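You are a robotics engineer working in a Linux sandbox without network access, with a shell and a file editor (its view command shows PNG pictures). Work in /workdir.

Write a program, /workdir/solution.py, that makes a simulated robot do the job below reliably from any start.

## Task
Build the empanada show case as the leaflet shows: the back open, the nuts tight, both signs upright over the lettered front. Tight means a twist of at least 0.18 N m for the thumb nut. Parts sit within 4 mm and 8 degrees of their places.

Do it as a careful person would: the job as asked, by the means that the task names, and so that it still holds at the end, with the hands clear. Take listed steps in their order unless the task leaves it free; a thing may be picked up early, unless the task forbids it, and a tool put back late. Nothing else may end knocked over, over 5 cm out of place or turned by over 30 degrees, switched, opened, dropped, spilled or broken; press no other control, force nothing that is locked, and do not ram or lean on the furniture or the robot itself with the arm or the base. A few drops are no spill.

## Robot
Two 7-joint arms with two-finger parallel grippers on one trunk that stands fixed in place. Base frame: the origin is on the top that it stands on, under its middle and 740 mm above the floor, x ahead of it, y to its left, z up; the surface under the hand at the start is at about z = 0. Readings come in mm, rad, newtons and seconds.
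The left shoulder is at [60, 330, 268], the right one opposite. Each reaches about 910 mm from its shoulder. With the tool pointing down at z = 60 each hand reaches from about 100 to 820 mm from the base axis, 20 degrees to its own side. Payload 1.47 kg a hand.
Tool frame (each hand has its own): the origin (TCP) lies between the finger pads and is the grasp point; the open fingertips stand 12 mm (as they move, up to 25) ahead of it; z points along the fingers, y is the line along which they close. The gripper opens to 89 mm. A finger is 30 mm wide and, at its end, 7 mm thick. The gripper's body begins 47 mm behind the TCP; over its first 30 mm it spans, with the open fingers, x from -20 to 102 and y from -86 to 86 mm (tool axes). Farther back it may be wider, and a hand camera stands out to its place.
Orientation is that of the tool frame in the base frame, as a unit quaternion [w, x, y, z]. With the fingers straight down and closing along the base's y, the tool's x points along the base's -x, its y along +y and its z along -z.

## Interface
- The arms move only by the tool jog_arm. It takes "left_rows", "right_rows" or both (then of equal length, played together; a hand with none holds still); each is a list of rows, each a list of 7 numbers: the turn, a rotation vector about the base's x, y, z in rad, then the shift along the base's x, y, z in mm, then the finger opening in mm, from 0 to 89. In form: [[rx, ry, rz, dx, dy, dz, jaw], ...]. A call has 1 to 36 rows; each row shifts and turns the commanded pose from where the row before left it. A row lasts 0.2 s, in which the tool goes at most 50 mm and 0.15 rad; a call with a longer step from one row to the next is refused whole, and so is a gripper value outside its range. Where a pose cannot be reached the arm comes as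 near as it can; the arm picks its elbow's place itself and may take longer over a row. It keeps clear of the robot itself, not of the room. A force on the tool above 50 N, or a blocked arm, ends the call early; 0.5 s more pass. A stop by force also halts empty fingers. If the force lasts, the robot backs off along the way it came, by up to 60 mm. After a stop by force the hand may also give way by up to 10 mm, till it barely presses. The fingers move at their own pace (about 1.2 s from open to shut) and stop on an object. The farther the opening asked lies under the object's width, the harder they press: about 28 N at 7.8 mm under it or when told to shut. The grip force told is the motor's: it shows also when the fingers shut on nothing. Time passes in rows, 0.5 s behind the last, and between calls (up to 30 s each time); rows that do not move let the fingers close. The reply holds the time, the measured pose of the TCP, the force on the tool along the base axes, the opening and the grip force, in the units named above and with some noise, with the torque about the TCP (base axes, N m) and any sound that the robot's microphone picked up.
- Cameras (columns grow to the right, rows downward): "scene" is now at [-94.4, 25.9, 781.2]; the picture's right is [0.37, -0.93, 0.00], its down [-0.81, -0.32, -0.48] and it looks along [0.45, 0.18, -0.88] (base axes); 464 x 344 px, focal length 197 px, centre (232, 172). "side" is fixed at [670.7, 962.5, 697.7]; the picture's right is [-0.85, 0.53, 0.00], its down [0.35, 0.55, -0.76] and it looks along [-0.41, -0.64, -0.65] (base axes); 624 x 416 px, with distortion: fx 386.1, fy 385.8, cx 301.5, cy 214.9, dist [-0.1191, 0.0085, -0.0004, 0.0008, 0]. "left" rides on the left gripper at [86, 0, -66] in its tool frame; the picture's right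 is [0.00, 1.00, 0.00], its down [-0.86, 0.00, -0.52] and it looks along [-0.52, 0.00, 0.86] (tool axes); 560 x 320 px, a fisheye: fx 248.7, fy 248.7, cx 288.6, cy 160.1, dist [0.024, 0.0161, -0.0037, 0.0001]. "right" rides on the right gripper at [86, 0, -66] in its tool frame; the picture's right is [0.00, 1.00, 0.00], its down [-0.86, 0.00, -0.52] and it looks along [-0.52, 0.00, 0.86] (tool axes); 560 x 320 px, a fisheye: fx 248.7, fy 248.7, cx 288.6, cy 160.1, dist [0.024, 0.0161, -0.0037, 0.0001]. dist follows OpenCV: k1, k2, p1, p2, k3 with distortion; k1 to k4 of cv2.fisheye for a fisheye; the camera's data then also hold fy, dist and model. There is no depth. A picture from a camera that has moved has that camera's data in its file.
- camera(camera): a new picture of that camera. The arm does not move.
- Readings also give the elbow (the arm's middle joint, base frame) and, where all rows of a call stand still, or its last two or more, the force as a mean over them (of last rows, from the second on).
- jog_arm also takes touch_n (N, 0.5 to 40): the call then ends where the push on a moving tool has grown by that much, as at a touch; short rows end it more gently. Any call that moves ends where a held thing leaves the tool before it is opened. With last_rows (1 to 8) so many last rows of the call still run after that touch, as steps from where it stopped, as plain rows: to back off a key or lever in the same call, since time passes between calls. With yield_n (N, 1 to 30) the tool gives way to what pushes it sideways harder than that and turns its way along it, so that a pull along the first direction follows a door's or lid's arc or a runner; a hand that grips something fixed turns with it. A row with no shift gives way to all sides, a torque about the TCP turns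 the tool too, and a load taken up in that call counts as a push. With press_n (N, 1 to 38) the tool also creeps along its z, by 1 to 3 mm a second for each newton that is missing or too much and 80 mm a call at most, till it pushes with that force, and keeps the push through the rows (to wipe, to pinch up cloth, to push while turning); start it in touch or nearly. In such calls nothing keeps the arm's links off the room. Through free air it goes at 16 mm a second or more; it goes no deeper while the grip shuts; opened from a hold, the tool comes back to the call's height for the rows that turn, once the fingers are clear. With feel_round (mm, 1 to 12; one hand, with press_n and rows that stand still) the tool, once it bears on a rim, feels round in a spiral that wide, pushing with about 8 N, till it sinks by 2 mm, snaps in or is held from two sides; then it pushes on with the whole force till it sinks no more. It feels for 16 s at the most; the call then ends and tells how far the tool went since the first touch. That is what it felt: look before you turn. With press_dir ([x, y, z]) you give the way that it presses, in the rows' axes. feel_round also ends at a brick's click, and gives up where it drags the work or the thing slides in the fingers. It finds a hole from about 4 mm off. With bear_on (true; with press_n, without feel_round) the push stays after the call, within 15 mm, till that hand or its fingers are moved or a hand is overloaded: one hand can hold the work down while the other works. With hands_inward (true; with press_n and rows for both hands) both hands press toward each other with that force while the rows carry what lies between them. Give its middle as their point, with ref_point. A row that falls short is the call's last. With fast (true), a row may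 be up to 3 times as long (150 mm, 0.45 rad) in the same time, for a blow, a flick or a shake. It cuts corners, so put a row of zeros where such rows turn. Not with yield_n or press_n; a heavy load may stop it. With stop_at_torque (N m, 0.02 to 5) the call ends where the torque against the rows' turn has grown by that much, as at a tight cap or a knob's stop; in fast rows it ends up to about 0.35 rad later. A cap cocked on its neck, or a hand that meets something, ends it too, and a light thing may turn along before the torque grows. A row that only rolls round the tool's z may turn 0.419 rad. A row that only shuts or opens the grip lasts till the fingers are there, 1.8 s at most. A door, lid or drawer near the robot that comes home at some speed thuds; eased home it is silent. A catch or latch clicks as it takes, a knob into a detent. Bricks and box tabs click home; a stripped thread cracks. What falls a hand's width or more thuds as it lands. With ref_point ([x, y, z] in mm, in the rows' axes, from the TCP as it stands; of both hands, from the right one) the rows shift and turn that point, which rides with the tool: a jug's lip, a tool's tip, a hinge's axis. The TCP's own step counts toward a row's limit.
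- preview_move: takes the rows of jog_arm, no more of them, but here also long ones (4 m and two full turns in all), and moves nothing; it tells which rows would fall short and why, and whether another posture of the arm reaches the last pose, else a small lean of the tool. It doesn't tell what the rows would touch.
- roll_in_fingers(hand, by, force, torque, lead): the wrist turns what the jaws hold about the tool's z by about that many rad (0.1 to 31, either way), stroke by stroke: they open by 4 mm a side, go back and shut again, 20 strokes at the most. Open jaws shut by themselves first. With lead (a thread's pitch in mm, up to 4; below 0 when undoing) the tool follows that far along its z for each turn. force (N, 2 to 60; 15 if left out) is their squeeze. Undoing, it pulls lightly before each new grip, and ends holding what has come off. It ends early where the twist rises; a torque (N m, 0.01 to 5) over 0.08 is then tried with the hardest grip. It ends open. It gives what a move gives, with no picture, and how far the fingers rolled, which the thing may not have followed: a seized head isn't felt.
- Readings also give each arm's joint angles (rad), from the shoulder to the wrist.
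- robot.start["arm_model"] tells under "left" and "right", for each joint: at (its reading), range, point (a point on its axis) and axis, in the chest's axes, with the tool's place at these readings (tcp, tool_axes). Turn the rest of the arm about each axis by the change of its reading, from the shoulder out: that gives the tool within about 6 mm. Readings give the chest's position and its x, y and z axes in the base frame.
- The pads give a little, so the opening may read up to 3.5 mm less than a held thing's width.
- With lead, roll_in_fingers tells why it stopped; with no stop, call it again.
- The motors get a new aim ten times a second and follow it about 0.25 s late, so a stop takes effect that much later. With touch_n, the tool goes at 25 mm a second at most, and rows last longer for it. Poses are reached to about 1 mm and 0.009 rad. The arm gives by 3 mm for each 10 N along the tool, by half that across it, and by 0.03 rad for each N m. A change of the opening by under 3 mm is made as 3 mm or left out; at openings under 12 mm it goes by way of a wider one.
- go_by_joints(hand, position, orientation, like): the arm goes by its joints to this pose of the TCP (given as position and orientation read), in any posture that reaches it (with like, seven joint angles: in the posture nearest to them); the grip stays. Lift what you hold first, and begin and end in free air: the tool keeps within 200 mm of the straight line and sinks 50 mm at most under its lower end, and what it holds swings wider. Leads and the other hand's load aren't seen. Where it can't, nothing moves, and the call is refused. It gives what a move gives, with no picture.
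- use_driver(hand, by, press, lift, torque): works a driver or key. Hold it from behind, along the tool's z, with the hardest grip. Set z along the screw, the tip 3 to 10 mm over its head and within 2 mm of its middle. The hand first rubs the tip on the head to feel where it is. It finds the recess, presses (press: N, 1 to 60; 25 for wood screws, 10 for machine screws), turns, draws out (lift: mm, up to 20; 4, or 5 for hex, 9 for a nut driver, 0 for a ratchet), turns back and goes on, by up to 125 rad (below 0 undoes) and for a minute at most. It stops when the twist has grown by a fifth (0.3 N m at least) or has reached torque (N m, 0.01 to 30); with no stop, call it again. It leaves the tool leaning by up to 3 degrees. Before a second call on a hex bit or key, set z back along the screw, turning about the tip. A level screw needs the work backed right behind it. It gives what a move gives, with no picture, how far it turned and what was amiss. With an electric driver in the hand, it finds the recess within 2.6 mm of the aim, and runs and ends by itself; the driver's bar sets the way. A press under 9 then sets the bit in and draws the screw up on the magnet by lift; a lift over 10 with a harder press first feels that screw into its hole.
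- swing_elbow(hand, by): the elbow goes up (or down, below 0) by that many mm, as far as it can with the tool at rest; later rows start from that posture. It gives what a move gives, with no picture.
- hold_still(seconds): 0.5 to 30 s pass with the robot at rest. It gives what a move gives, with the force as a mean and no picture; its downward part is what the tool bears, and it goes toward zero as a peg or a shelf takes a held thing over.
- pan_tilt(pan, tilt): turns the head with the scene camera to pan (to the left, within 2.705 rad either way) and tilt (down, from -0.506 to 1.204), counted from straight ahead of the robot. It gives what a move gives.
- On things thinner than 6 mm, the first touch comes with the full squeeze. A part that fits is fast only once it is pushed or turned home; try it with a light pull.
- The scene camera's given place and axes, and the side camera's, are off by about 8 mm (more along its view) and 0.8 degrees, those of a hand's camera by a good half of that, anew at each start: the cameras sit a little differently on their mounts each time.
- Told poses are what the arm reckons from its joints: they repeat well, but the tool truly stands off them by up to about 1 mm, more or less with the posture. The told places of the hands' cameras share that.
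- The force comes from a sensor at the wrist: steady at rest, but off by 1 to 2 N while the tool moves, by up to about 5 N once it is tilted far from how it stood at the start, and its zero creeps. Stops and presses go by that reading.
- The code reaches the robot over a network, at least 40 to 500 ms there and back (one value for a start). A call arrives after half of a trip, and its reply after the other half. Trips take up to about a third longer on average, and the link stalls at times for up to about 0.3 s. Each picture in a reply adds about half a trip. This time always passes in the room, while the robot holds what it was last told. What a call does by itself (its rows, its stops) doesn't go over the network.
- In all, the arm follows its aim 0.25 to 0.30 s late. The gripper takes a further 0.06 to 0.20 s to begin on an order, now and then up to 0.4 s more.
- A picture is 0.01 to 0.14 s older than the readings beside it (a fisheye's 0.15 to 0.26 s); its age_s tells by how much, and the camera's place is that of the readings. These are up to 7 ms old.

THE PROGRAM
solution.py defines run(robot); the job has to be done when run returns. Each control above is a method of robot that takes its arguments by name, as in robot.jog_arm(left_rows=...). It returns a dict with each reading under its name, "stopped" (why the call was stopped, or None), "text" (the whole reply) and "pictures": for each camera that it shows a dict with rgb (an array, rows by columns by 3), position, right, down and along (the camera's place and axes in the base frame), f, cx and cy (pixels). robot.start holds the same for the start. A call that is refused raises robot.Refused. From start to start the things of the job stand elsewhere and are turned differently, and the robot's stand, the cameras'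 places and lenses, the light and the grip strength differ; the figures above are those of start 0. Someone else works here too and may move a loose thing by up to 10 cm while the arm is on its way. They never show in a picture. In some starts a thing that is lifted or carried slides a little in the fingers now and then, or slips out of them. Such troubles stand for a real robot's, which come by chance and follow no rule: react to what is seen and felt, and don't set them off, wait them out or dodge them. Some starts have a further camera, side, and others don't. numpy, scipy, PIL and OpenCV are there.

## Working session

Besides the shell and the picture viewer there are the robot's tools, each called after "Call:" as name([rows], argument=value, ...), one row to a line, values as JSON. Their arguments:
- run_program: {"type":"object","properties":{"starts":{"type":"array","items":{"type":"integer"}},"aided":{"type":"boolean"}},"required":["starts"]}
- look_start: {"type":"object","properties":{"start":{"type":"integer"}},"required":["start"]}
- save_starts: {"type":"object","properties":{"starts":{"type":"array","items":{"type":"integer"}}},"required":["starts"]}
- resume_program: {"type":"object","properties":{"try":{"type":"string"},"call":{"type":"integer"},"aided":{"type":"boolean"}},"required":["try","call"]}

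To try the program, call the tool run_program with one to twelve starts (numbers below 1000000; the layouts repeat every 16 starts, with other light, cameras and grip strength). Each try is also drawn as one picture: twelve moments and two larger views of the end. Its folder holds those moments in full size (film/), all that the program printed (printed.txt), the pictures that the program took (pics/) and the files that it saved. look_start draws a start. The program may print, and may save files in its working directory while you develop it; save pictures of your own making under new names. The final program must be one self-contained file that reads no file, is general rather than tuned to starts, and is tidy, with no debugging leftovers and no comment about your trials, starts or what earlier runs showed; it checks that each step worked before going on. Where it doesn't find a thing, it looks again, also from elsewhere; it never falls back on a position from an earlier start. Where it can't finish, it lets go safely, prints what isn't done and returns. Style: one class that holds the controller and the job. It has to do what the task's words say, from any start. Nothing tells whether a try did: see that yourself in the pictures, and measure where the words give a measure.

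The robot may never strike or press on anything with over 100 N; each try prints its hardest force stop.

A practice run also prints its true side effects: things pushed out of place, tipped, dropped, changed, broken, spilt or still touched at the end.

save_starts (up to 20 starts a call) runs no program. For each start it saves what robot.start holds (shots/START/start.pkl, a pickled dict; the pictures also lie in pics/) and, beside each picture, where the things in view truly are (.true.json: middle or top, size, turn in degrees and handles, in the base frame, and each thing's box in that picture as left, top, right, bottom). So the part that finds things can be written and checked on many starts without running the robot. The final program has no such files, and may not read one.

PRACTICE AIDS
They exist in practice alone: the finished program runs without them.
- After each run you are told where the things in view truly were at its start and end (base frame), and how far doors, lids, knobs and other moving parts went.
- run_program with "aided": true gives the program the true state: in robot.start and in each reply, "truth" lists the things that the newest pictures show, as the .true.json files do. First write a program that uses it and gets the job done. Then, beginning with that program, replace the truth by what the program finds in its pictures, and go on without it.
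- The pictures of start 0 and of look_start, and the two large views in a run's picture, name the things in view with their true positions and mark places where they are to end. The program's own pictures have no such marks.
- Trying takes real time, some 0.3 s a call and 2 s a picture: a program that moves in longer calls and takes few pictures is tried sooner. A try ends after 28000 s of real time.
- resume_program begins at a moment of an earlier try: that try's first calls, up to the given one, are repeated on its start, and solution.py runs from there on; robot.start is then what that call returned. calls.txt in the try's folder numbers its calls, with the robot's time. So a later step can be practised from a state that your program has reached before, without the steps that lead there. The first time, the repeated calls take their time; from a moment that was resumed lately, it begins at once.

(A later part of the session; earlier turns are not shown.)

```bash
cd /workdir && for n in 124 125 128; do echo == $n; ./lg runs/038_start$n/log.txt | grep -E "=====|PRINT|DROP|TILTED|stock|scoop|chose|any#|stand|seek" | cut -c1-200 | awk '/=====.*pane/{p=1} p' | head -60; done
```

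```text
== 124
 284.5 ===== long pane [0. -62.]
 287.1 chose [221. 521.6 113. ] slant 0 twist -129 room 4 berth 129 strain 0
 298.1 DROP long pane [222. 519.4 209.4]
 300.8 PRINT long pane: the long pane left the fingers
 329.0 seek long pane [222. 519.4 211. ]
 365.3 any#103 q0.53 [222. 520.1 64.6] vs truth [1. -0.9 -2.4] 0.3 z8 tilt 0/0
 365.3 any#111 q0.53 [222. 520.1 64.7] vs truth [1. -0.9 -2.3] 0.3 z8 tilt 0/0
 365.3 stock long pane [222. 520.1 64.7] z axis [-0. -0. 1.] vs truth [1. -0.9 -2.3] 0.3 z8 tilt 0/0
 365.3 stock roof[384. 516.] tray[388. -97.] tea light[270. 126.] tea light[312. 62.] nut[143. 258.] nut[194. 354.] nut[259. 196.] nut[182. 200.] short pane short pane yellow sign black sign long pane
 365.3 scoop long pane [222. 520.1 5.7] slant 0
 394.3 chose [212.7 570.9 116.7] slant 0 twist 43 room 26 berth 164 strain 0
 405.4 stand long pane 
 413.6 chose [293.5 -38.9 111. ] slant 0 twist -77 room 61 berth 132 strain 0
 428.9 chose [342.3 234.6 132. ] slant 0 twist -69 room 12 berth 167 strain 0
 467.5 chose [412.8 237.2 315. ] slant 0 twist 17 room 99 berth 255 strain 0
 497.1 ===== short pane [-102. 0.]
 500.1 chose [185.3 468.6 113. ] slant 0 twist 53 room 21 berth 65 strain 21
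 511.9 DROP short pane [187.7 467.6 279.8]
 515.2 PRINT short pane: the short pane left the fingers
 544.2 seek short pane [187.8 467. 211. ]
 578.8 any#145 q0.51 [188.8 467.9 64.3] vs truth [-0.2 -1.1 -2.7] 0.1 z8 tilt 3/2
 578.8 any#151 q0.51 [188.7 467.9 64.3] vs truth [-0.3 -1.1 -2.7] 0.1 z8 tilt 3/2
 578.8 stock short pane [188.7 467.9 64.3] z axis [0. 0. 1.] vs truth [-0.3 -1.1 -2.7] 0.1 z8 tilt 3/0
 578.8 stock roof[384. 516.] tray[388. -97.] tea light[270. 126.] tea light[312. 62.] nut[143. 258.] nut[194. 354.] nut[259. 196.] nut[182. 200.] short pane yellow sign black sign short pane*[189. 468
 578.8 scoop short pane [188.7 467.9 5.3] slant 0
 615.1 chose [182.2 504.8 116.3] slant 0 twist -135 room 8 berth 89 strain 0
 626.2 stand short pane 
 633.2 chose [337.5 -2.4 111. ] slant 0 twist -130 room 60 berth 148 strain 0
 651.2 chose [400.6 338.8 132. ] slant 0 twist 0 room 12 berth 211 strain 0
 689.1 chose [397.9 408.9 315. ] slant 0 twist 79 room 99 berth 234 strain 0
 720.9 ===== short pane [102. 0.]
 724.5 chose [124.8 548.9 113. ] slant 0 twist 27 room 62 berth 118 strain 0
 737.9 DROP short pane [409.8 331.6 315. ]
 743.1 PRINT short pane: the short pane left the fingers
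 772.9 seek short pane [421.3 215.9 211. ]
 806.8 any#191 q0.61 [380.6 234.3 85. ] vs truth [1.6 0.3 2. ] -0.4 z27 tilt 76/76
 806.8 any#183 q0.61 [380.6 234.3 85. ] vs truth [1.6 0.3 2. ] -0.4 z27 tilt 76/76
 806.8 stock short pane [380.6 234.3 85. ] z axis [0. -1. 0.2] vs truth [1.6 0.3 2. ] -0.4 z27 tilt 76/76
 806.8 TILTED short pane [379.0,234.0,83.0] case [1.9 -25.2 83. ] 76 [27.0,139.0]
 806.8 stock roof[384. 516.] tray[388. -97.] tea light[271. 126.] tea light[312. 62.] nut[143. 258.] nut[194. 354.] nut[259. 196.] nut[182. 200.] yellow sign black sign short pane*[379. 292.]
 806.8 scoop short pane [378.8 291.6 70.9] slant 76
 806.8 PRINT short pane: the hand finds no way to the short pane
 834.1 scoop short pane [378.8 291.6 70.9] slant 76
 834.1 PRINT short pane: the hand finds no way to the short pane
 837.6 scoop short pane [378.8 291.6 70.9] slant 76
 837.6 PRINT short pane: the hand finds no way to the short pane
 841.4 scoop short pane [378.8 291.6 70.9] slant 76
 841.4 PRINT short pane: the hand finds no way to the short pane
 844.9 scoop short pane [378.8 291.6 70.9] slant 76
 844.9 PRINT short pane: the hand finds no way to the short pane
 844.9 PRINT GAVE UP short pane 
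== 125
 312.3 ===== long pane [0. -62.]
 315.8 chose [285.6 582.2 113. ] slant 0 twist 43 room 4 berth 200 strain 0
 330.4 DROP long pane [285.6 581.3 244.6]
 334.0 PRINT long pane: the long pane left the fingers
 371.2 seek long pane [285.6 581.5 211. ]
 414.4 any#121 q0.63 [271.5 581.2 76.5] vs truth [1.5 0.2 -0.5] -0.5 z20 tilt 16/17
 414.4 any#113 q0.63 [271.5 581.2 76.4] vs truth [1.5 0.2 -0.6] -0.5 z20 tilt 16/17
 414.4 stock long pane [271.5 581.2 76.5] z axis [-0. -0. 1.] vs truth [1.5 0.2 -0.5] -0.5 z20 tilt 16/0
 414.4 TILTED long pane [270.0,581.0,77.0] case [-351.9 -147.6 77. ] 16 [20.0,135.0]
 414.4 stock roof[444. 514.] tray[366. -135.] tea light[438. 37.] tea light[264. 30.] nut[152. 243.] nut[205. 337.] nut[222. 287.] nut[146. 374.] short pane short pane yellow sign black sign long pane
 414.4 scoop long pane [271.8 581.2 17.5] slant 0
 440.4 chose [269.2 658.6 128.5] slant 0 twist 34 room 20 berth 256 strain 0
 445.1 PRINT long pane: the fingers met something at the long pane
 483.0 seek long pane [271.8 581.2 17.5]
 526.5 any#146 q0.66 [272.9 581.1 75.7] vs truth [0.9 0.1 -1.3] -0.6 z20 tilt 14/15
 526.5 any#154 q0.66 [272.9 581.1 75.7] vs truth [0.9 0.1 -1.3] -0.6 z20 tilt 14/15
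 526.5 stock long pane [272.9 581.1 75.7] z axis [-0. -0. 1.] vs truth [0.9 0.1 -1.3] -0.6 z20 tilt 14/0
 526.5 TILTED long pane [272.0,581.0,77.0] case [-352.1 -145.8 77. ] 14 [20.0,135.0]
 526.5 stock roof[444. 514.] tray[367. -134.] tea light[438. 37.] tea light[264. 30.] nut[153. 242.] nut[205. 337.] nut[222. 286.] nut[146. 374.] short pane short pane yellow sign black sign long pane
 526.5 scoop long pane [273.1 581.1 16.7] slant 0
 561.1 chose [271.5 632.8 127.7] slant 0 twist -144 room 19 berth 202 strain 4
 574.0 stand long pane 
 579.7 chose [366.5 34.1 111. ] slant 0 twist -91 room 21 berth 201 strain 0
 598.5 chose [306.5 220.7 132. ] slant 0 twist -74 room 12 berth 140 strain 0
 642.2 chose [376.4 211.3 315. ] slant 0 twist 12 room 99 berth 228 strain 0
 680.8 ===== short pane [-102. 0.]
 684.9 chose [241.1 536.5 113. ] slant 0 twist 43 room 20 berth 155 strain 0
 699.9 DROP short pane [230.2 535. 315. ]
 704.1 PRINT short pane: the short pane left the fingers
 741.4 seek short pane [230.2 535.4 211. ]
 784.7 any#188 q0.64 [229.3 536.2 65.2] vs truth [0.3 0.2 -1.8] 0.2 z8 tilt 0/0
 784.7 any#186 q0.63 [229.2 536.1 65.1] vs truth [0.2 0.1 -1.9] 0.2 z8 tilt 0/0
 784.7 stock short pane [229.2 536.1 65.1] z axis [-0. 0. 1.] vs truth [0.2 0.1 -1.9] 0.2 z8 tilt 0/0
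 784.7 TILTED short pane [178.0,624.0,67.0] case [-382. -244.7 67. ] 4 [8.0,126.0]
 784.7 stock roof[444. 514.] tray[367. -135.] tea light[439. 37.] tea light[265. 30.] nut[153. 242.] nut[205. 337.] nut[222. 286.] nut[146. 374.] short pane yellow sign black sign short pane*[229. 536
 784.7 scoop short pane [229.2 536.1 6.1] slant 0
 821.5 chose [230. 498.7 117.1] slant 0 twist -134 room 51 berth 114 strain 0
 834.3 stand short pane 
 841.6 chose [322.5 -2.4 111. ] slant 0 twist -128 room 41 berth 133 strain 0
 862.3 chose [382. 313.1 132. ] slant 0 twist -5 room 12 berth 192 strain 0
 904.9 chose [372.7 243.9 315. ] slant 0 twist -82 room 99 berth 213 strain 0
 941.5 ===== short pane [102. 0.]
 945.8 chose [181.5 625.5 113. ] slant 0 twist 24 room 62 berth 194 strain 0
 955.4 PRINT short pane: the fingers met something at the short pane
 994.1 TILTED short pane [178.0,625.0,67.0] case [-382.7 -244.6 67. ] 4 [8.0,126.0]
 994.1 stock roof[444. 514.] tray[367. -134.] tea light[438. 37.] tea light[265. 30.] nut[153. 243.] nut[205. 337.] nut[222. 287.] nut[146. 374.] short pane yellow sign black sign
1006.8 chose [181.6 626.1 113. ] slant 0 twist -156 room 62 berth 143 strain 16
1021.5 DROP short pane [176.4 624.9 244.6]
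1025.2 PRINT short pane: the short pane left the fingers
1061.4 seek short pane [176.4 624.7 211. ]
1105.5 any#257 q0.86 [105.9 563.8 2.9] vs truth [-0.1 0.8 0.9] -0.5 z0 tilt 90/90
1105.5 any#258 q0.86 [105.9 563.8 2.9] vs truth [-0.1 0.8 0.9] -0.5 z0 tilt 90/90
1105.5 stock short pane [105.9 563.8 2. ] z axis [-0. 1. 0.] vs truth [-0.1 0.8 0. ] -0.5 z0 tilt 90/90
1105.5 TILTED short pane [106.0,563.0,2.0] case [-311.6 -307.5 2. ] 90 [0.0,4.0]
1105.5 stock roof[444. 514.] tray[366. -135.] tea light[438. 37.] tea light[264. 30.] nut[153. 242.] nut[205. 337.] nut[222. 287.] nut[146. 374.] yellow sign black sign short pane*[108. 505.]
1105.5 scoop short pane [108.5 504.8 2. ] slant 90
1105.5 PRINT short pane: the hand finds no way to the short pane
1126.8 scoop short pane [108.5 504.8 2. ] slant 90
1126.8 PRINT short pane: the hand finds no way to the short pane
1128.6 scoop short pane [108.5 504.8 2. ] slant 90
== 128
 368.4 ===== long pane [0. -62.]
 371.7 chose [209.8 503.3 113. ] slant 0 twist 10 room 4 berth 120 strain 0
 384.4 DROP long pane [209.2 503.1 209.4]
 387.6 PRINT long pane: the long pane left the fingers
 418.4 seek long pane [209.3 503.2 211. ]
 457.1 any#114 q0.66 [207.4 505.3 64.7] vs truth [1.4 0.3 -2.3] -0.3 z8 tilt 3/3
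 457.1 any#122 q0.66 [207.4 505.3 64.7] vs truth [1.4 0.3 -2.3] -0.3 z8 tilt 3/3
 457.1 stock long pane [207.4 505.3 64.7] z axis [-0. 0. 1.] vs truth [1.4 0.3 -2.3] -0.4 z8 tilt 3/0
 457.1 stock roof[457. 511.] tray[390. -112.] tea light[330. 28.] tea light[448. 28.] nut[252. 221.] nut[203. 184.] nut[272. 285.] nut[103. 246.] short pane short pane yellow sign black sign long pane
 457.1 scoop long pane [207.4 505.3 5.7] slant 0
 484.3 chose [247.7 571.5 116.7] slant 0 twist 6 room 24 berth 180 strain 0
 496.2 stand long pane 
 499.4 chose [354.8 526. 111. ] slant 0 twist 11 room 67 berth 223 strain 0
 518.1 chose [338. 197.7 132. ] slant 0 twist -68 room 12 berth 178 strain 0
 556.3 chose [408.5 194. 315. ] slant 0 twist 18 room 99 berth 264 strain 0
 589.6 ===== short pane [-102. 0.]
 594.4 chose [147.7 488. 113. ] slant 0 twist -2 room 21 berth 74 strain 26
 606.9 DROP short pane [148.3 486.8 315. ]
 610.5 PRINT short pane: the short pane left the fingers
 642.6 seek short pane [148.3 486.9 211. ]
 682.6 any#154 q0.56 [149.5 486.8 64.5] vs truth [1.5 -0.2 -2.5] 0.4 z8 tilt 0/1
 682.6 any#162 q0.56 [149.4 486.8 64.5] vs truth [1.4 -0.2 -2.5] 0.4 z8 tilt 0/1
 682.6 stock short pane [149.4 486.8 64.5] z axis [-0. 0. 1.] vs truth [1.4 -0.2 -2.5] 0.4 z8 tilt 0/0
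 682.6 stock roof[457. 511.] tray[390. -112.] tea light[330. 28.] tea light[448. 28.] nut[252. 221.] nut[203. 184.] nut[272. 285.] nut[103. 246.] short pane yellow sign black sign short pane*[149. 487
 682.6 scoop short pane [149.4 486.8 5.5] slant 0
 716.7 chose [168.5 519.1 116.5] slant 0 twist -1 room 8 berth 111 strain 0
 728.3 stand short pane 
 732.8 chose [326.5 497.7 111. ] slant 0 twist 13 room 64 berth 184 strain 0
 749.3 chose [405.3 296.1 132. ] slant 0 twist 3 room 12 berth 216 strain 0
 796.2 chose [401.9 226.8 315. ] slant 0 twist -76 room 99 berth 242 strain 0
 828.0 ===== short pane [102. 0.]
 832.6 chose [156.2 587.2 113. ] slant 0 twist -10 room 62 berth 160 strain 0
 847.0 DROP short pane [403.6 394. 315. ]
 851.8 PRINT short pane: the short pane left the fingers
 885.9 seek short pane [429.7 286.5 211. ]
 924.2 any#202 q0.83 [455.4 389.6 10.1] vs truth [0.4 -0.4 0.1] -0.4 z8 tilt 90/90
 924.2 any#194 q0.83 [455.4 389.6 10.1] vs truth [0.4 -0.4 0.1] -0.4 z8 tilt 90/90
 924.2 stock short pane [455.4 389.6 10.1] z axis [-0.2 1. 0. ] vs truth [0.4 -0.4 0.1] -0.4 z8 tilt 90/90
 924.2 TILTED short pane [455.0,390.0,10.0] case [-198.3 44.5 10. ] 90 [8.0,12.0]
 924.2 stock roof[457. 511.] tray[390. -112.] tea light[330. 28.] tea light[448. 28.] nut[252. 221.] nut[203. 184.] nut[272. 285.] nut[102. 246.] yellow sign black sign short pane*[468. 332.]
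 924.2 scoop short pane [468.2 332. 10.1] slant 90
 924.2 PRINT short pane: the hand finds no way to the short pane
 955.7 scoop short pane [468.2 332. 10.1] slant 90
 955.7 PRINT short pane: the hand finds no way to the short pane
 957.6 scoop short pane [468.2 332. 10.1] slant 90
 957.6 PRINT short pane: the hand finds no way to the short pane
 959.5 scoop short pane [468.2 332. 10.1] slant 90
 959.5 PRINT short pane: the hand finds no way to the short pane
 961.3 scoop short pane [468.2 332. 10.1] slant 90
 961.3 PRINT short pane: the hand finds no way to the short pane
 961.3 PRINT GAVE UP short pane 
```

```bash
cd /workdir && ./lg runs/038_start126/log.txt | awk '/=====.*pane/{p=1} p' | grep -v -E " go_b | prev " | cut -c1-230 | head -150
```

```text
 303.3 ===== long pane [0. -62.]
 303.3 take long pane [226.7 538.4 8. ] slant 0 ('pane rack',0,45)
 306.2 chose [226.7 538.4 113. ] slant 0 twist 41 room 4 berth 148 strain 0
 307.6 fit#83 long pane v30 q0.77 [225.8 538.6] d [-0.9 0.2 0. ] vs truth [-1.2 1.6 0. ] 0.1 z8 tilt 0/0
 309.4 4 [225.3 538.2 166.3] tw41 e530 w 23.4 F [0.1 -0.1 0.1] T [0.01,0.02,0.0]
 310.6 fit#84 long pane v31 q0.72 [226.8 537.9] d [1. -0.7 -0.4] vs truth [-0.2 0.9 0. ] -0.2 z8 tilt 0/0
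 311.9 1 [227.3 537.1 166.2] tw41 e530 w 23.4 F [0.3 0.5 0. ] T [-0.07,0.05,0.0]
 314.8 11 t5 [226.4 537.5 113.1] tw40 e545 w 23.4 F [0.2 0. 0.2] T [0.01,0.03,0.01]
 316.3 1 [226.3 537.3 113.1] tw40 e545 w 3.8 F [0.3 -0.1 0.2] T [0.03,0.06,0.04]
 318.0 5 [226.7 537.7 139.1] tw40 e537 w 3.8 F [0.2 0.2 -1.1] T [-0.02,0.04,0.0]
 318.0 DROP long pane [226.8 537.9 279.8]
 320.1 7 [226.7 537.4 315.1] tw41 e520 w 8.0 F [0.3 0.1 -0.1] T [0.0,0.04,-0.01]
 321.2 1 [226.7 537.4 315. ] tw41 e520 w 0.0 F [0.1 0.1 0.1] T [-0.01,0.02,0.0]
 321.2 PRINT long pane: the long pane left the fingers
 322.7 1 [226.7 537.4 315. ] tw41 e520 w 24.1 F [0. 0.3 0.1] T [-0.03,0.0,0.0]
 322.7 survey long pane v32
 352.2 fit#85 base v38 q0.68 [395.8 211.3] d [-0.4 0.2 -0.1] vs truth [-0.2 1.3 -84. ] 0.5 z0 tilt 0/0
 352.2 seek long pane [226.8 538.5 211. ]
 361.1 1 [379.6 -0.2 369.7] tw46 e566 w 88.9 F [0.1 -0.3 0.6] T [0.05,0.02,0.0]
 388.3 rummage#0 long pane v39+8 12s [230.1 537.6 66.5] [229.2 537.4 93.6] [199.1 575.6 109.4]
 388.3 any#114 q0.67 [228.4 538.3 64.3] vs truth [0.4 0.3 -2.7] 0.1 z8 tilt 0/1
 388.3 any#106 q0.67 [228.4 538.3 64.3] vs truth [0.4 0.3 -2.7] 0.1 z8 tilt 0/1
 388.3 stock long pane [228.4 538.3 64.3] z axis [-0. -0. 1.] vs truth [0.4 0.3 -2.7] 0.1 z8 tilt 0/0
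 388.3 stock roof[449. 538.] tray[377. -118.] tea light[347. 28.] tea light[287. 33.] nut[133. 266.] nut[213. 238.] nut[192. 159.] nut[257. 370.] short pane short pane yellow sign black sign long pane*[228. 538.]
 388.3 scoop long pane [228.4 538.3 5.3] slant 0
 413.6 chose [225.6 615.7 116.3] slant 0 twist 32 room 27 berth 199 strain 0
 415.3 4 [225.3 615.6 161.6] tw32 e559 w 36.4 F [-0.1 0.3 0.6] T [-0.03,-0.03,0.0]
 419.0 15 t3 [225.3 615.9 116.2] tw32 e564 w 36.4 F [0.2 0.1 0.1] T [-0.01,0.03,0.02]
 420.6 1 [225.1 615.7 115.9] tw32 e564 w 3.8 F [-0.4 -0.3 0. ] T [0.04,0.09,-0.05]
 422.6 6 [225.4 615.7 146.4] tw32 e560 w 3.8 F [0.2 0.1 -1.4] T [0.07,0.02,0.0]
 424.8 7 [225.2 615.2 399.9] tw32 e553 w 3.8 F [-0.1 0.1 -1.1] T [0.07,-0.02,0.0]
 424.8 stand long pane 
 427.9 6 [329.8 548.5 399.6] tw51 e557 w 3.8 F [0. 0.2 -1.1] T [0.05,0.0,0.01]
 427.9 chose [330. 548.7 111. ] slant 0 twist 51 room 67 berth 206 strain 0
 430.2 7 [330.2 548.9 155.8] tw51 e562 w 3.8 F [0. -0.2 -1. ] T [0.12,0.0,0.01]
 433.7 17 t2 [330.3 549.2 108.2] tw51 e565 w 3.8 F [-0.2 -0.5 0.5] T [0.12,0.03,0.01] stop 14: TOUCH
 435.0 1 [329.5 549.3 107.9] tw51 e565 w 12.9 F [0.2 -0.2 -0.1] T [0.05,0.03,0.01]
 438.3 13 [330.4 470.7 105.4] tw63 e559 w 12.9 F [0.3 0. 0.1] T [0.01,0.05,0.0]
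 439.8 1 [330.2 470.7 105.3] tw63 e559 w 3.8 F [0.2 -0.2 0.1] T [0.0,0.06,0.01]
 441.7 6 [329.2 470.9 314.9] tw63 e536 w 3.8 F [0.2 0. -0.7] T [0.02,0.03,0.01]
 444.3 9 [333.8 211.7 315.4] case[0.2 -62. ] tw113 e497 w 3.8 F [0.2 0. -1.1] T [0.0,0.02,0.01]
 445.8 swin {'by': 200} [333.9 211.9 315.6] case[-0.1 -61.9] tw113 e533 [0.089,-0.646,0.23,2.34,0.138,1.433,1.822] w 3.8 F [0.2 0.1 -1. ] T [0.0,0.02,0.01] left hand out of reach,approached as far as the arm can: row 1
 445.8 chose [333.8 211.9 132. ] slant 0 twist 113 room 12 berth 168 strain 0
 447.1 truth in hand [1.2 -0. -0.2] tilt 0
 447.1 fit#118 base v47 q0.87 [395.5 211.5] d [-0.2 -0.2 -0.1] vs truth [-0.5 1.5 -84. ] 0.4 z0 tilt 0/0
 448.4 1 [333.5 211.5 276.4] case[0.6 -62. ] tw113 e532 w 3.8 F [0.4 -0.2 -1.2] T [0.03,0.05,0.02]
 449.5 2 [341.4 203. 286.1] case[9. -54.] tw114 e538 w 3.8 F [0.3 0.2 -0.8] T [-0.02,0.03,0.0]
 452.7 13 t2 [341.5 203. 256.2] case[9. -53.9] tw114 e539 w 3.8 F [-0.1 0.2 -0.2] T [-0.12,0.01,0.0] stop 13: TOUCH
 454.3 4 [341.3 213.9 259.9] case[-1.9 -54.3] tw112 e537 w 3.8 F [0.1 -0.3 -0.7] T [0.06,0.0,0.01]
 455.4 2 [337.2 214.2 259.7] case[-2.1 -58.4] tw110 e535 w 3.8 F [0.2 0.2 -0.8] T [-0.01,0.03,0.01]
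 458.9 19 t2 [337.4 200.8 259.2] case[11.3 -58. ] tw112 e538 w 3.8 F [0.1 1.3 -0.7] T [0.04,-0.02,0.01] stop 14: TOUCH
 459.9 1 [337.3 206.6 259.1] case[5.5 -58.2] tw111 e536 w 3.8 F [0. -0.1 -0.8] T [0.02,0.0,0.0]
 460.8 1 [333.8 206.3 259. ] case[5.8 -61.7] tw114 e534 w 3.8 F [0.3 0.1 -1.1] T [0.0,0.03,0.01]
 462.3 4 t2 [333.7 206.8 251.2] case[5.3 -61.8] tw114 e535 w 3.8 F [-0.1 0.1 -0.7] T [-0.02,-0.03,0.01]
 464.0 5 t2 [333.7 204.1 251.5] case[8. -61.8] tw114 e535 w 3.8 F [0.4 0.2 -0.9] T [0.05,0.04,0.01] stop 5: TOUCH
 464.9 1 [333.7 204.2 251.6] case[7.9 -61.8] tw114 e535 w 3.8 F [0.3 0. -0.7] T [0.07,0.04,0.01]
 467.2 8 t2.5 [333.9 209.2 246.1] case[2.9 -61.6] tw113 e534 w 3.8 F [0.1 0.1 -1.1] T [0.0,0.0,0.01]
 469.3 7 t4 [333.6 210.4 227.3] case[1.7 -61.9] tw113 e536 w 3.8 F [0.2 0. -0.8] T [0.01,-0.01,0.01]
 473.4 17 t7 [333.8 209.8 147.4] case[2.3 -61.7] tw113 e548 w 3.8 F [0.1 -0.1 -0.8] T [0.03,0.01,0.01]
 476.4 11 t6 [334.7 209.5 132.2] case[2.6 -60.8] tw113 e552 w 3.8 F [-0.4 0.2 0.8] T [0.01,0.0,0.0] stop 11: TOUCH
 477.8 1 [334.7 209.5 132.2] case[2.6 -60.8] tw113 e552 w 24.1 F [0.1 -0.1 0.2] T [0.03,0.0,0.0]
 479.1 3 [333.6 210.3 162.6] case[1.8 -61.9] tw113 e544 w 24.1 F [0.1 0.1 -0.3] T [0.01,0.01,0.01]
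 480.7 4 [334.3 209.7 315.4] case[2.4 -61.2] tw113 e533 w 24.1 F [0.1 -0.1 -0.3] T [0.03,0.02,0.0]
 483.4 chose [403.5 211.4 315. ] slant 0 twist 18 room 99 berth 253 strain 0
 484.8 fit#119 base v48 q0.70 [395.4 211.3] d [0.2 -0.1 0.1] vs truth [-0.6 1.3 -84. ] 0.5 z0 tilt 0/0
 484.8 fit#120 long pane v48 q0.96 [335.9 211.4] d [0.5 2.4 -0. ] vs truth [1.9 1.4 0. ] 0.5 z27 tilt 0/0
 484.8 ===== short pane [-102. 0.]
 484.8 take short pane [183.5 492.2 8. ] slant 0 ('pane rack',45,0)
 487.7 chose [183.5 492.2 113. ] slant 0 twist 39 room 20 berth 86 strain 8
 489.1 fit#121 short pane v49 q0.82 [183.3 491.3] d [-0.2 -0.9 -0.1] vs truth [-0.7 0.3 0. ] -0.0 z8 tilt 0/0
 490.9 4 [183.2 491.5 166.6] tw39 e470 w 24.1 F [0. -0.3 0.4] T [0.05,0.0,0.01]
 492.1 fit#122 short pane v50 q0.56 [185.6 491.4] d [2.2 0.1 0.1] vs truth [1.6 0.4 0. ] 0.1 z8 tilt 0/0
 493.3 1 [185.3 491.2 165.9] tw40 e471 w 24.1 F [-0.3 -0.1 0. ] T [0.02,-0.05,0.0]
 496.2 11 t5 [185.6 491.4 113.8] tw40 e491 w 24.1 F [-0.1 0.1 0.3] T [0.0,-0.02,0.01]
 497.9 1 [185.4 491.3 113.6] tw40 e492 w 3.8 F [-0.9 0.2 0.3] T [-0.02,0.07,0.05]
 499.6 5 [185.8 491.1 139.6] tw40 e479 w 3.8 F [0.1 0. -0.6] T [0.01,0.01,0.01]
 501.3 5 [186. 491. 314.8] tw40 e478 w 3.8 F [0.2 -0.1 -0.3] T [0.03,0.03,0.01]
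 501.3 DROP short pane [191.1 490.9 315. ]
 502.9 4 [241.9 479. 315.1] tw31 e500 w 8.0 F [0.1 -0.2 -0.3] T [0.03,0.0,0.0] heard: thud
 504.0 1 [241.3 479.5 315. ] tw31 e500 w 0.0 F [0.3 0.1 0.1] T [0.0,0.03,0.01]
 504.0 PRINT short pane: the short pane left the fingers
 505.3 1 [241.3 479.5 315. ] tw31 e500 w 24.1 F [0.4 0. -0.1] T [0.0,0.05,0.01]
 505.3 survey short pane v51
 533.7 fit#123 base v57 q0.66 [395.7 211.3] d [0.1 0.3 0. ] vs truth [-0.3 1.3 -84. ] 0.5 z0 tilt 0/0
 533.7 seek short pane [241.5 479.4 211. ]
 541.2 1 [379.8 -0. 370. ] tw46 e566 w 88.9 F [0.2 -0.2 0.3] T [0.04,0.02,0.02]
 570.5 rummage#1 short pane v58+8 12s [179.4 500.8 52.5] [171.9 490.5 60.6] [178. 510.1 64.6]
 570.5 any#144 q0.83 [179.1 501. 52.3] vs truth [0.1 1. 0.3] 0.0 z8 tilt 44/43
 570.5 any#152 q0.83 [179.1 501. 52.3] vs truth [0.1 1. 0.3] 0.0 z8 tilt 44/43
 570.5 stock short pane [179.1 501. 52.3] z axis [-0.7 -0. 0.7] vs truth [0.1 1. 0.3] 0.0 z8 tilt 44/43
 570.5 TILTED short pane [179.0,500.0,52.0] case [-286.8 -219.2 52. ] 44 [8.0,96.0]
 570.5 TILTED short pane [133.0,579.0,67.0] case [-365.4 -265.9 67. ] 4 [8.0,126.0]
 570.5 stock roof[449. 538.] tray[377. -118.] tea light[347. 28.] tea light[287. 33.] nut[133. 266.] nut[213. 238.] nut[192. 159.] nut[257. 370.] short pane yellow sign black sign short pane*[219. 502.]
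 570.5 scoop short pane [219.2 502.5 9. ] slant 43
 603.8 chose [143.8 499.7 90.4] slant 43 twist 28 room 11 berth 59 strain 51
 606.7 6 [113.6 499. 124.1] tw20 e501 w 36.0 F [-0.2 -1.2 0.8] T [0.14,0.05,0.13]
 610.6 16 t3 [126.9 499.9 108.7] tw23 e502 w 36.0 F [-0.2 -1.4 0.9] T [0.16,0.04,0.13]
 612.2 1 [126.9 499.9 108.6] tw23 e502 w 3.8 F [-0.1 -1.2 0.8] T [0.13,0.05,0.13]
 614.2 6 [127.1 499.4 138.7] tw23 e480 w 3.8 F [0. -1. -0.1] T [0.12,0.07,0.1]
 615.9 5 [140.3 500.3 123.6] tw27 e475 [-2.386,-0.962,0.426,3.112,0.937,1.559,-0.927] w 3.8 F [-1.3 -1.2 2. ] T [0.19,0.06,0.16] left hand out of reach,approached as far as the arm can: row 5 (row 5: the arm would meet the robot's
 616.8 1 [140.3 500.2 123.6] tw27 e475 [-2.386,-0.962,0.426,3.112,0.937,1.559,-0.927] w 3.8 F [-1.4 -1.2 1.9] T [0.23,0.06,0.19] left hand out of reach,approached as far as the arm can: row 1 (row 1: the arm would meet the robot's
 617.7 1 [140.3 500.2 123.6] tw27 e475 [-2.384,-0.962,0.426,3.112,0.937,1.559,-0.927] w 3.8 F [-1.2 -1.2 1.7] T [0.22,0.05,0.18] left hand out of reach,approached as far as the arm can: row 1 (row 1: the arm would meet the robot's
 617.7 PRINT short pane: the arm could not reach
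 620.7 8 [32.7 495.4 399.4] tw-7 e524 w 3.8 F [-0.4 -0.9 0.1] T [0.08,0.04,0.09] the left upper arm leant on something,up to 13 N
 620.7 stand short pane ('pane rack',45,0)
 623.7 11 [80.2 508.9 398.7] tw-52 e536 w 3.8 F [0.4 -0.8 -0.6] T [0.13,0.06,0.02]
 626.6 11 [133.1 508.7 398.7] tw-96 e515 w 3.8 F [0.2 0. -0.6] T [0.02,0.03,0.0]
 629.5 11 [186.7 491.8 398.6] tw-140 e490 w 3.8 F [0.1 0.1 -0.6] T [0.01,0.01,0.0]
 630.8 swin {'by': 200} [186.6 492. 398.5] tw-140 e496 [-1.063,-0.876,0.073,2.229,0.058,1.78,-2.534] w 3.8 F [0.1 -0.1 -0.6] T [0.04,0.01,0.0] left hand out of reach,approached as far as the arm can: row 1
 630.8 chose [185.1 492.3 119. ] slant 0 twist -140 room 20 berth 72 strain 3
 632.9 6 [189.5 496.4 176.4] tw-140 e470 w 3.8 F [-0.3 0.7 22.8] T [-0.2,0.09,0.0]
 634.0 1 [186.1 494.3 169.6] tw-140 e467 w 3.8 F [-1.1 2.8 32.8] T [-0.02,-0.04,0.0]
 635.4 17 t3 [186.7 495.9 163.7] tw-140 e469 w 3.8 F [0.1 0.2 -0.6] T [0.01,-0.01,0.02] stop 4: TOUCH
 636.8 truth in hand [31.4 -0.4 4.8] tilt 33
 638.5 23 t6 [187. 496.1 162.4] tw-140 e470 w 3.8 F [0.1 -0.1 0.8] T [-0.03,0.0,0.01] stop 4: TOUCH
 640.1 truth in hand [31.4 -0.5 4.8] tilt 33
 657.7 3 {'press_n': 8,'feel_round': 3} [189.8 496.7 161.3] tw-138 e474 w 3.8 F [-1.7 0.8 7.1] T [0.0,0.16,-0.02] the left tool went since the first touch: [2.2,0.2,-1.2]
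 658.8 15 t3 [189.4 496. 161.5] tw-138 e472 w 3.8 F [-0.1 0.8 1. ] T [0.03,0.0,0.01] stop 2: TOUCH
 660.2 truth in hand [32.5 -0.4 2.6] tilt 36
 661.8 22 t6 [188.7 496.1 161.2] tw-139 e472 w 3.8 F [-0.1 -0.2 0.8] T [-0.02,0.04,0.0] stop 3: TOUCH
 663.2 truth in hand [32.2 0. 2.6] tilt 36
 680.8 3 {'press_n': 8,'feel_round': 5} [190.2 501.4 157.7] tw-136 e483 w 3.8 F [-1.8 -0.6 6.6] T [-0.31,0.22,-0.05] the left tool went since the first touch: [1.8,5.1,-3.5]
 682.3 20 t6 [190.2 501.2 157.5] tw-136 e483 w 3.8 F [-0.3 -0.1 0.9] T [-0.02,0.0,-0.01] stop 4: TOUCH
 683.6 truth in hand [35.7 -0.2 -1.1] tilt 41
 683.6 PRINT short pane: the short pane found no way in
 686.0 7 [189.6 498.3 399.5] tw-135 e498 w 3.8 F [0.2 -0.1 -0.8] T [0.05,0.02,0.01]
 686.0 stand short pane ('pane rack',45,0)
 687.6 4 [185.5 492.1 399.4] tw-140 e497 w 3.8 F [0.1 0.1 -0.6] T [0.01,0.02,0.01]
 688.6 swin {'by': 200} [185.5 492.2 399.5] tw-140 e497 [-0.918,-0.871,0.003,2.227,0.002,1.78,-2.443] w 3.8 F [0.2 0. -0.8] T [0.03,0.04,0.01] left hand out of reach,approached as far as the arm can: row 1
 688.6 chose [185.1 492.3 119. ] slant 0 twist -140 room 20 berth 72 strain 3
 690.7 6 [184.7 491.5 163.9] tw-140 e469 w 3.8 F [0. -0.5 -1. ] T [0.08,0.0,0.0]
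 693.4 15 t3 [185.5 492.4 138.9] tw-140 e478 w 3.8 F [-0.2 0. 0.5] T [-0.05,-0.03,0.0] stop 10: TOUCH
 694.7 truth in hand [35.6 0. -1.2] tilt 42
 696.4 10 t6 [184.8 492.7 138.7] tw-140 e478 w 3.8 F [0.3 -0.5 0.9] T [-0.02,-0.01,0.0] stop 3: TOUCH
 697.7 truth in hand [35.9 -0.2 -1.3] tilt 42
 715.3 3 {'press_n': 8,'feel_round': 3} [185.3 493. 134. ] tw-138 e480 w 3.8 F [-0.1 -0.3 7.5] T [-0.31,-0.03,-0.04] the left tool went since the first touch: [-0.2,0.9,-4.7]
 716.4 6 t3 [184.6 492.8 133.2] tw-138 e479 w 3.8 F [-0.2 -0.8 0.4] T [-0.02,0.01,-0.03] stop 2: TOUCH
 717.7 truth in hand [38.8 -0.3 -6.1] tilt 48
 719.4 8 t6 [185. 492.8 133.3] tw-138 e479 w 3.8 F [0.6 -0.2 0.2] T [-0.01,-0.03,0.0] stop 4: TOUCH
 720.7 truth in hand [38.1 -0.3 -6.7] tilt 48
 738.2 3 {'press_n': 8,'feel_round': 5} [186.7 498.4 121.5] tw-138 e498 w 3.8 F [-2.9 0.4 6.8] T [-0.39,0.24,-0.14] the left tool went since the first touch: [1.6,5.1,-11.6]
 739.4 2 t6 [186.5 499.6 120.6] tw-138 e500 w 3.8 F [-4. 0.7 9.1] T [-0.52,0.25,-0.15]
 740.5 6 t2 [187.7 500.1 119.7] tw-138 e501 w 3.8 F [-0.1 -0.1 -0.6] T [0.05,-0.02,0.01] stop 2: TOUCH
 741.9 1 [187.5 499.9 119.7] tw-138 e497 w 36.0 F [0. -0.1 0. ] T [0.02,-0.01,0.01]
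 743.2 3 [187.1 499.7 150.1] tw-138 e484 w 36.0 F [0. -0.1 -0.2] T [0.01,-0.01,0.0]
 744.1 1 [186.5 498.9 148.5] tw-138 e489 w 36.0 F [0.1 0.3 0.1] T [-0.04,0.01,0.01]
 746.2 7 [185.9 502.1 399.8] tw-138 e505 w 36.0 F [0.1 0.2 0.1] T [-0.03,0.0,0.0]
 747.1 1 [186.2 502.6 399.4] tw-138 e505 w 36.0 F [0.2 -0.1 -0.1] T [0.03,0.02,0.0]
 747.1 survey short pane v75
 777.0 fit#156 base v81 q0.66 [395.8 211.5] d [-0.2 0.2 0.1] vs truth [-0.2 1.5 -84. ] 0.5 z0 tilt 0/0
```

```bash
cd /workdir && grep -E "^ (606.7|610.6|615.9)" runs/038_start126/log.txt | cut -c1-600; echo; ./lg runs/038_start129/log.txt | awk '$1>845 && $1<960' | grep -v -E " go_b | prev " | cut -c1-230 | head -50
```

```text
 606.7    jog_ 6  [113.6 499.  124.1]  tw20 e501 j3 0.32 w 36.0 F [-0.2 -1.2  0.8] T [0.14, 0.05, 0.13]
 610.6    jog_ 16 {'touch_n': 3} [126.9 499.9 108.7]  tw23 e502 j3 0.40 w 36.0 F [-0.2 -1.4  0.9] T [0.16, 0.04, 0.13]
 615.9    jog_ 5  [140.3 500.3 123.6]  tw27 e475 j3 0.43 [-2.386, -0.962, 0.426, 3.112, 0.937, 1.559, -0.927] w 3.8 F [-1.3 -1.2  2. ] T [0.19, 0.06, 0.16] left hand out of reach, approached as far as the arm can: row 5 (row 5: the arm would meet the robot's body; short by 4.0 mm and 0.0 rad)

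 862.5 fit#193 base v126 q0.58 [406.6 193.3] d [-0.4 0.1 0.1] vs truth [-1.4 -0.7 -84. ] -0.2 z0 tilt 0/0
 862.5 ALLROUND yellow sign False 8 q0.43 off 1.9
 862.5 ===== nut [102. -62.]
 862.5 take nut [277.2 252.9 0. ] slant 0 
 877.0 chose [269.1 244.8 28.8] slant 54 twist 67 room 12 berth 67 strain 0
 878.5 fit#195 nut v127 q0.97 [276. 252.3] d [-1.2 -0.6] vs truth [116. -38.7 -0.5] 0.0 z0 tilt 0/0
 881.3 8 [253.6 229.7 43.1] tw73 e561 w 46.0 F [-0.3 0.6 1. ] T [-0.14,0.08,-0.14]
 882.5 fit#196 nut v128 q0.73 [276.4 251.9] d [0.4 -0.4] vs truth [116.4 -39.1 -0.5] 0.0 z0 tilt 0/0
 882.5 fit#197 nut v128 q0.44 [276.9 252.9] d [0.9 0.6] vs truth [116.9 -38.1 -0.5] 0.0 z0 tilt 0/180
 883.8 1 [254.8 229.5 43.2] tw72 e561 w 46.0 F [-0.2 0.7 0.7] T [-0.12,0.06,-0.13]
 885.5 5 t5 [268.3 243. 28.4] case[-54. -136.7] tw68 e557 w 46.0 F [-0.4 0.9 0.8] T [-0.14,0.05,-0.17]
 887.1 1 [268.2 243.2 28.3] case[-54.2 -136.8] tw68 e557 w 26.0 F [-0.4 1.1 0.6] T [-0.15,0.04,-0.17]
 888.8 4 [255.9 231.1 41.6] tw72 e561 w 26.0 F [-0.1 0.9 0.1] T [-0.12,0.07,-0.14]
 891.1 8 [164.5 140.1 314.8] tw106 e557 w 26.0 F [-0.4 0.3 -0.2] T [-0.05,0.0,-0.13]
 891.1 stand nut 
 899.5 9 [194. 68.1 314.8] tw63 e525 w 26.0 F [-0.1 0.4 0.5] T [-0.03,0.1,-0.12]
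 902.0 9 [218.9 -5. 314.7] tw20 e452 w 26.0 F [-0.5 1. 0. ] T [-0.04,-0.02,-0.09]
 903.4 swin {'by': 200} [219.2 -5.1 314.5] tw20 e477 [1.553,-0.965,-0.257,2.843,-1.173,0.686,1.278] w 26.0 F [-0.4 0.3 0.1] T [0.03,-0.02,-0.04] left hand out of reach,approached as far as the arm can: row 1
 906.7 9 [240.6 -79.2 314.5] tw-24 e443 w 26.0 F [-0.5 1. -0.1] T [-0.03,-0.07,0.07]
 909.2 swin {'by': 200} [240.3 -78.8 314.3] tw-24 e539 [1.428,-0.597,-0.295,2.663,0.862,0.278,-1.208] w 26.0 F [-0.4 1. -0.2] T [-0.03,-0.06,0.05] left hand out of reach,approached as far as the arm can: row 1
 909.2 chose [240. -79.4 28.2] slant 54 twist -24 room 7 berth 100 strain 0
 911.8 7 [240.3 -78.4 72.6] tw-24 e337 w 26.0 F [-0.3 0.7 -0.1] T [-0.01,-0.05,0.04]
 914.3 17 t2 [245.2 -78.2 48.2] tw-24 e311 w 26.0 F [-0.1 0.5 0.1] T [0.03,-0.04,0.02] the left forearm leant on something,up to 47 N hardest press of base,trunk or arm so far: 32 N stop 9: the arm was blocked (forearm on somethin
 915.7 1 [245.6 -78.4 48.2] tw-24 e311 w 46.0 F [-0.3 0.4 0.4] T [0.04,-0.06,0.04] the left forearm leant on something,up to 14 N hardest press of base,trunk or arm so far: 32 N
 916.8 2 [244. -54.8 65.5] tw-25 e334 w 46.0 F [-0.5 0.6 0.3] T [0.0,-0.08,0.05] the left forearm leant on something,up to 14 N hardest press of base,trunk or arm so far: 32 N
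 919.2 8 [241.9 75.3 312.9] tw-35 e433 w 46.0 F [-0.5 0.8 0.5] T [0.01,-0.06,0.04] hardest press of base,trunk or arm so far: 32 N
 920.1 1 [243.8 75.5 316.5] tw-36 e434 w 46.0 F [-0.3 0.6 0.5] T [0.02,-0.05,0.05] hardest press of base,trunk or arm so far: 32 N
 920.1 take nut [240. -91.2 0. ] slant 0 
 922.8 chose [240. -91.2 28.5] slant 0 twist -38 room 27 berth 63 strain 0
 924.2 hold {'seconds': 0.5} [240. -91.2 315.3] tw-38 e564 w 46.0 F [-0.1 0.7 0.1] T [-0.09,-0.02,0.0] hardest press of base,trunk or arm so far: 32 N
 924.2 fit#198 nut v129 q1.00 [245.8 -91. ] d [5.8 0.2] vs truth [85.8 -382. -0.5] 0.0 z0 tilt 0/0
 926.7 7 [245.3 -91.2 52.7] tw-39 e537 w 46.0 F [0. 0.3 0.6] T [-0.04,0.0,0.01] hardest press of base,trunk or arm so far: 32 N
 927.9 hold {'seconds': 0.5} [245.3 -91.2 53. ] tw-39 e538 w 46.0 F [-0.3 0.9 0.7] T [-0.13,-0.05,0.0] hardest press of base,trunk or arm so far: 32 N
 927.9 fit#199 nut v130 q1.00 [246. -90.7] d [0.2 0.3] vs truth [86. -381.7 -0.5] 0.0 z0 tilt 0/0
 927.9 fit#200 nut v130 q0.46 [246.9 -88.3] d [1.1 2.8] vs truth [86.9 -379.3 -0.5] 0.0 z0 tilt 0/180
 929.2 1 [245.3 -91.2 53. ] tw-39 e538 w 46.0 F [-0.2 0.8 0.5] T [-0.12,-0.03,0.0] hardest press of base,trunk or arm so far: 32 N
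 931.1 5 t5 [245.8 -90.6 28.7] tw-39 e530 w 46.0 F [0.1 0.8 0.5] T [-0.12,0.0,0.01] hardest press of base,trunk or arm so far: 32 N
 933.2 1 [245.7 -90.7 28.7] tw-39 e530 w 25.3 F [-0.2 0.7 0.7] T [-0.12,-0.02,0.0] hardest press of base,trunk or arm so far: 32 N
 934.8 4 [245.6 -90.8 50.9] tw-39 e537 w 25.3 F [0. 0.7 -0.1] T [-0.1,-0.01,0.01] hardest press of base,trunk or arm so far: 32 N
 936.9 7 [245.4 -90.2 314.7] tw-39 e564 w 25.3 F [0. 0.8 -0.6] T [-0.11,-0.01,0.02] hardest press of base,trunk or arm so far: 32 N
 939.7 8 [347.2 89.7 314.8] case[101.7 -62.7] tw-33 e561 w 25.3 F [-0.4 0.8 0. ] T [-0.12,-0.07,0.0] hardest press of base,trunk or arm so far: 32 N
 939.7 chose [347.9 89.4 183.5] slant 0 twist -33 room 5 berth 218 strain 0
 941.1 hold {'seconds': 0.5} [347.2 89.2 314.8] case[102.2 -62.7] tw-33 e561 w 25.3 F [-0.3 1. -0.2] T [-0.15,-0.04,-0.01] hardest press of base,trunk or arm so far: 32 N
 941.1 truth in hand [-245.9 122. 286.4] tilt 0
 941.1 fit#201 nut v131 q0.89 [347.2 89.3] d [4.1] HELD
 941.1 fit#202 nut v131 q0.37 [347.2 89.3] d [9.] HELD
 941.1 fit#203 nut v131 q0.14 [347.2 89.4] d [0.1] HELD
 941.1 fit#204 base v131 q0.68 [406.6 194.2] d [-0.9 -0.1 -0.1] vs truth [-1.4 0.2 -84. ] -0.3 z0 tilt 0/0
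 942.9 3 [347.2 90.3 209.4] case[102.1 -62.4] tw-34 e563 w 25.3 F [-0.4 0.7 0.2] T [-0.1,-0.07,-0.01] hardest press of base,trunk or arm so far: 32 N
 944.1 hold {'seconds': 0.5} [347. 90.2 209.6] case[102.2 -62.6] tw-34 e563 w 25.3 F [-0.4 0.7 0. ] T [-0.11,-0.07,0.01] hardest press of base,trunk or arm so far: 32 N
```

```bash
cd /workdir && ./lg runs/038_start134/log.txt | grep -E "=====|PRINT|DROP|TILTED|stock|scoop|chose|any#|stand|seek| take " | cut -c1-200 | awk '/=====.*post/{p=1} p' | tail -42; echo; ./lg runs/038_start130/log.txt | grep -E "=====|PRINT|DROP|TILTED|scoop|chose|any#|stand|seek| take |truth in" | cut -c1-200 | awk '/=====.*sign/{p=1} p' | head -50
```

```text
 497.9 DROP post [115.8 -41.3 244.6]
 501.0 PRINT post: the post left the fingers
 531.7 seek post [115.9 -41. 211. ]
 562.3 stock roof[423. 542.] tray[291. -137.] nut[168. 269.] nut[248. 226.] nut[221. 300.] nut[170. 375.] long pane short pane short pane post post post yellow sign black sign
 562.3 take post [116.3 -40.9 8. ] slant 0 ('post rack',30,0)
 565.8 chose [116.3 -40.9 113. ] slant 0 twist 79 room 3 berth 28 strain 0
 583.1 chose [452.7 133.3 132. ] slant 0 twist 125 room 12 berth 296 strain 0
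 601.2 ===== post [-102. 62.]
 601.2 take post [113.2 -101.1 8. ] slant 0 ('post rack',-30,0)
 606.3 chose [113.2 -101.1 113. ] slant 0 twist 81 room 3 berth 33 strain 0
 620.1 PRINT post: the post left the fingers
 651.7 seek post [112.8 -101.8 201.3]
 680.5 any#205 q0.74 [81.9 -24.7 15.4] vs truth [-0.1 0.3 -0.6] -3.6 z0 tilt 90/88
 680.5 any#202 q0.68 [80. -23.8 12.6] vs truth [-2. 1.2 -3.4] -5.5 z0 tilt 90/89
 680.5 stock post [81.9 -24.7 15.4] z axis [-0.1 -1. 0. ] vs truth [-0.1 0.3 -0.6] -3.6 z0 tilt 90/88
 680.5 TILTED slotted post [82.0,-25.0,16.0] case [203.3 -328.2 16. ] 90 [0.0,32.0]
 680.5 stock roof[423. 542.] tray[291. -137.] nut[168. 269.] nut[248. 226.] nut[221. 301.] nut[170. 375.] long pane short pane short pane post yellow sign black sign post*[85. 35.]
 680.5 take post [85.5 35.2 13.6] slant 88 
 680.5 PRINT post: the arm could not reach
 712.3 take post [85.5 35.2 13.6] slant 88 
 712.3 PRINT post: the arm could not reach
 713.2 take post [85.5 35.2 13.6] slant 88 
 713.2 PRINT post: the arm could not reach
 714.1 take post [85.5 35.2 13.6] slant 88 
 714.1 PRINT post: the arm could not reach
 715.0 take post [85.5 35.2 13.6] slant 88 
 715.0 PRINT post: the arm could not reach
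 715.0 PRINT GAVE UP post 
 715.9 ===== post [-102. -62.]
 715.9 take post [85.5 35.2 13.6] slant 88 
 715.9 PRINT post: the arm could not reach
 716.9 take post [85.5 35.2 13.6] slant 88 
 716.9 PRINT post: the arm could not reach
 717.8 take post [85.5 35.2 13.6] slant 88 
 717.8 PRINT post: the arm could not reach
 718.7 take post [85.5 35.2 13.6] slant 88 
 718.7 PRINT post: the arm could not reach
 719.6 take post [85.5 35.2 13.6] slant 88 
 719.6 PRINT post: the arm could not reach
 720.5 take post [85.5 35.2 13.6] slant 88 
 720.5 PRINT post: the arm could not reach
 720.5 PRINT GAVE UP post 

 432.2 ===== black sign [-42. -52.]
 432.2 take black sign [132.5 99.2 8. ] slant 0 ('sign rack',0,-24)
 436.5 chose [132.5 99.2 54. ] slant 0 twist -5 room 9 berth 24 strain 0
 447.2 DROP black sign [131.7 98.8 315. ]
 450.9 PRINT black sign: the black sign left the fingers
 478.1 seek black sign [131.7 98.7 270. ]
 510.8 any#154 q0.92 [172.9 162.8 12.1] vs truth [-0.1 -0.2 -0.9] 0.0 z0 tilt 117/62
 510.8 any#146 q0.91 [172.9 162.8 12.1] vs truth [-0.1 -0.2 -0.9] 0.1 z0 tilt 117/62
 510.8 TILTED black flavour sign [173.0,163.0,13.0] case [49.2 -224. 13. ] 117 [0.0,25.0]
 510.8 take black sign [179.6 144.6 22.4] slant 62 
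 525.9 chose [174.5 158.9 41.1] slant 12 twist -14 room 6 berth 84 strain 0
 540.4 stand black sign 
 565.6 chose [348.5 27.2 38.9] slant 40 twist 46 room 6 berth 249 strain 0
 576.5 take black sign [352. 27.2 3. ] slant 90 
 580.2 chose [314. 27.2 26.7] slant 37 twist 50 room 11 berth 71 strain 0
 596.5 stand black sign 
 611.2 chose [317.1 458.7 64.6] slant 53 twist 18 room 31 berth 182 strain 0
 617.2 PRINT black sign: the black sign met no table
 619.5 stand black sign 
 635.8 chose [360. 525. 64.6] slant 53 twist 57 room 22 berth 233 strain 0
 641.8 PRINT black sign: the black sign met no table
 644.0 stand black sign 
 658.2 chose [360. 525. 64.6] slant 53 twist 57 room 22 berth 233 strain 0
 698.3 seek black sign [360. 500.8 0. ]
 732.4 any#182 q1.00 [359.9 502.9 20.7] vs truth [-0.1 -0.1 -1.3] 0.3 z0 tilt 0/0
 732.4 any#183 q1.00 [359.9 502.9 20.7] vs truth [-0.1 -0.1 -1.3] 0.3 z0 tilt 0/0
 732.4 take black sign [359.9 502.9 0. ] slant 0 
 743.8 chose [359.9 502.9 46. ] slant 0 twist -30 room 62 berth 211 strain 0
 760.1 chose [334.9 271.5 201. ] slant 0 twist -72 room 10 berth 164 strain 0
 761.3 truth in hand [1.2 0.1 0.1] tilt 0
 763.8 truth in hand [0.5 0.1 0.3] tilt 0
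 803.8 ===== yellow sign [42. -52.]
 803.8 take yellow sign [177.6 108.5 8. ] slant 0 ('sign rack',0,24)
 808.0 chose [177.6 108.5 54. ] slant 0 twist -16 room 9 berth 68 strain 0
 818.7 DROP yellow sign [177.6 108.7 275.8]
 822.2 PRINT yellow sign: the yellow sign left the fingers
 851.8 seek yellow sign [177.7 108.2 270. ]
 884.5 take yellow sign [177.4 108.2 8. ] slant 0 ('sign rack',0,24)
 886.5 chose [177.4 108.2 54. ] slant 0 twist 164 room 9 berth 67 strain 24
 901.3 chose [343.3 187.9 201. ] slant 0 twist 122 room 10 berth 191 strain 0
 902.5 truth in hand [1. -0.3 -0.3] tilt 0
 905.0 truth in hand [0.5 -0.2 -0.4] tilt 0
 949.5 ===== nut [102. -62.]
 949.5 take nut [225.4 282.2 0. ] slant 0 
 964.3 chose [223.5 275.3 30.6] slant 42 twist 94 room 20 berth 34 strain 0
 976.8 stand nut 
 991.1 chose [323.3 -0.6 30.8] slant 42 twist 36 room 24 berth 59 strain 0
1001.4 take nut [330. -2.4 0. ] slant 0 
1004.4 chose [330. -2.4 28.5] slant 0 twist 6 room 21 berth 185 strain 0
1018.9 chose [339.6 126.6 183.5] slant 0 twist -33 room 5 berth 222 strain 0
```

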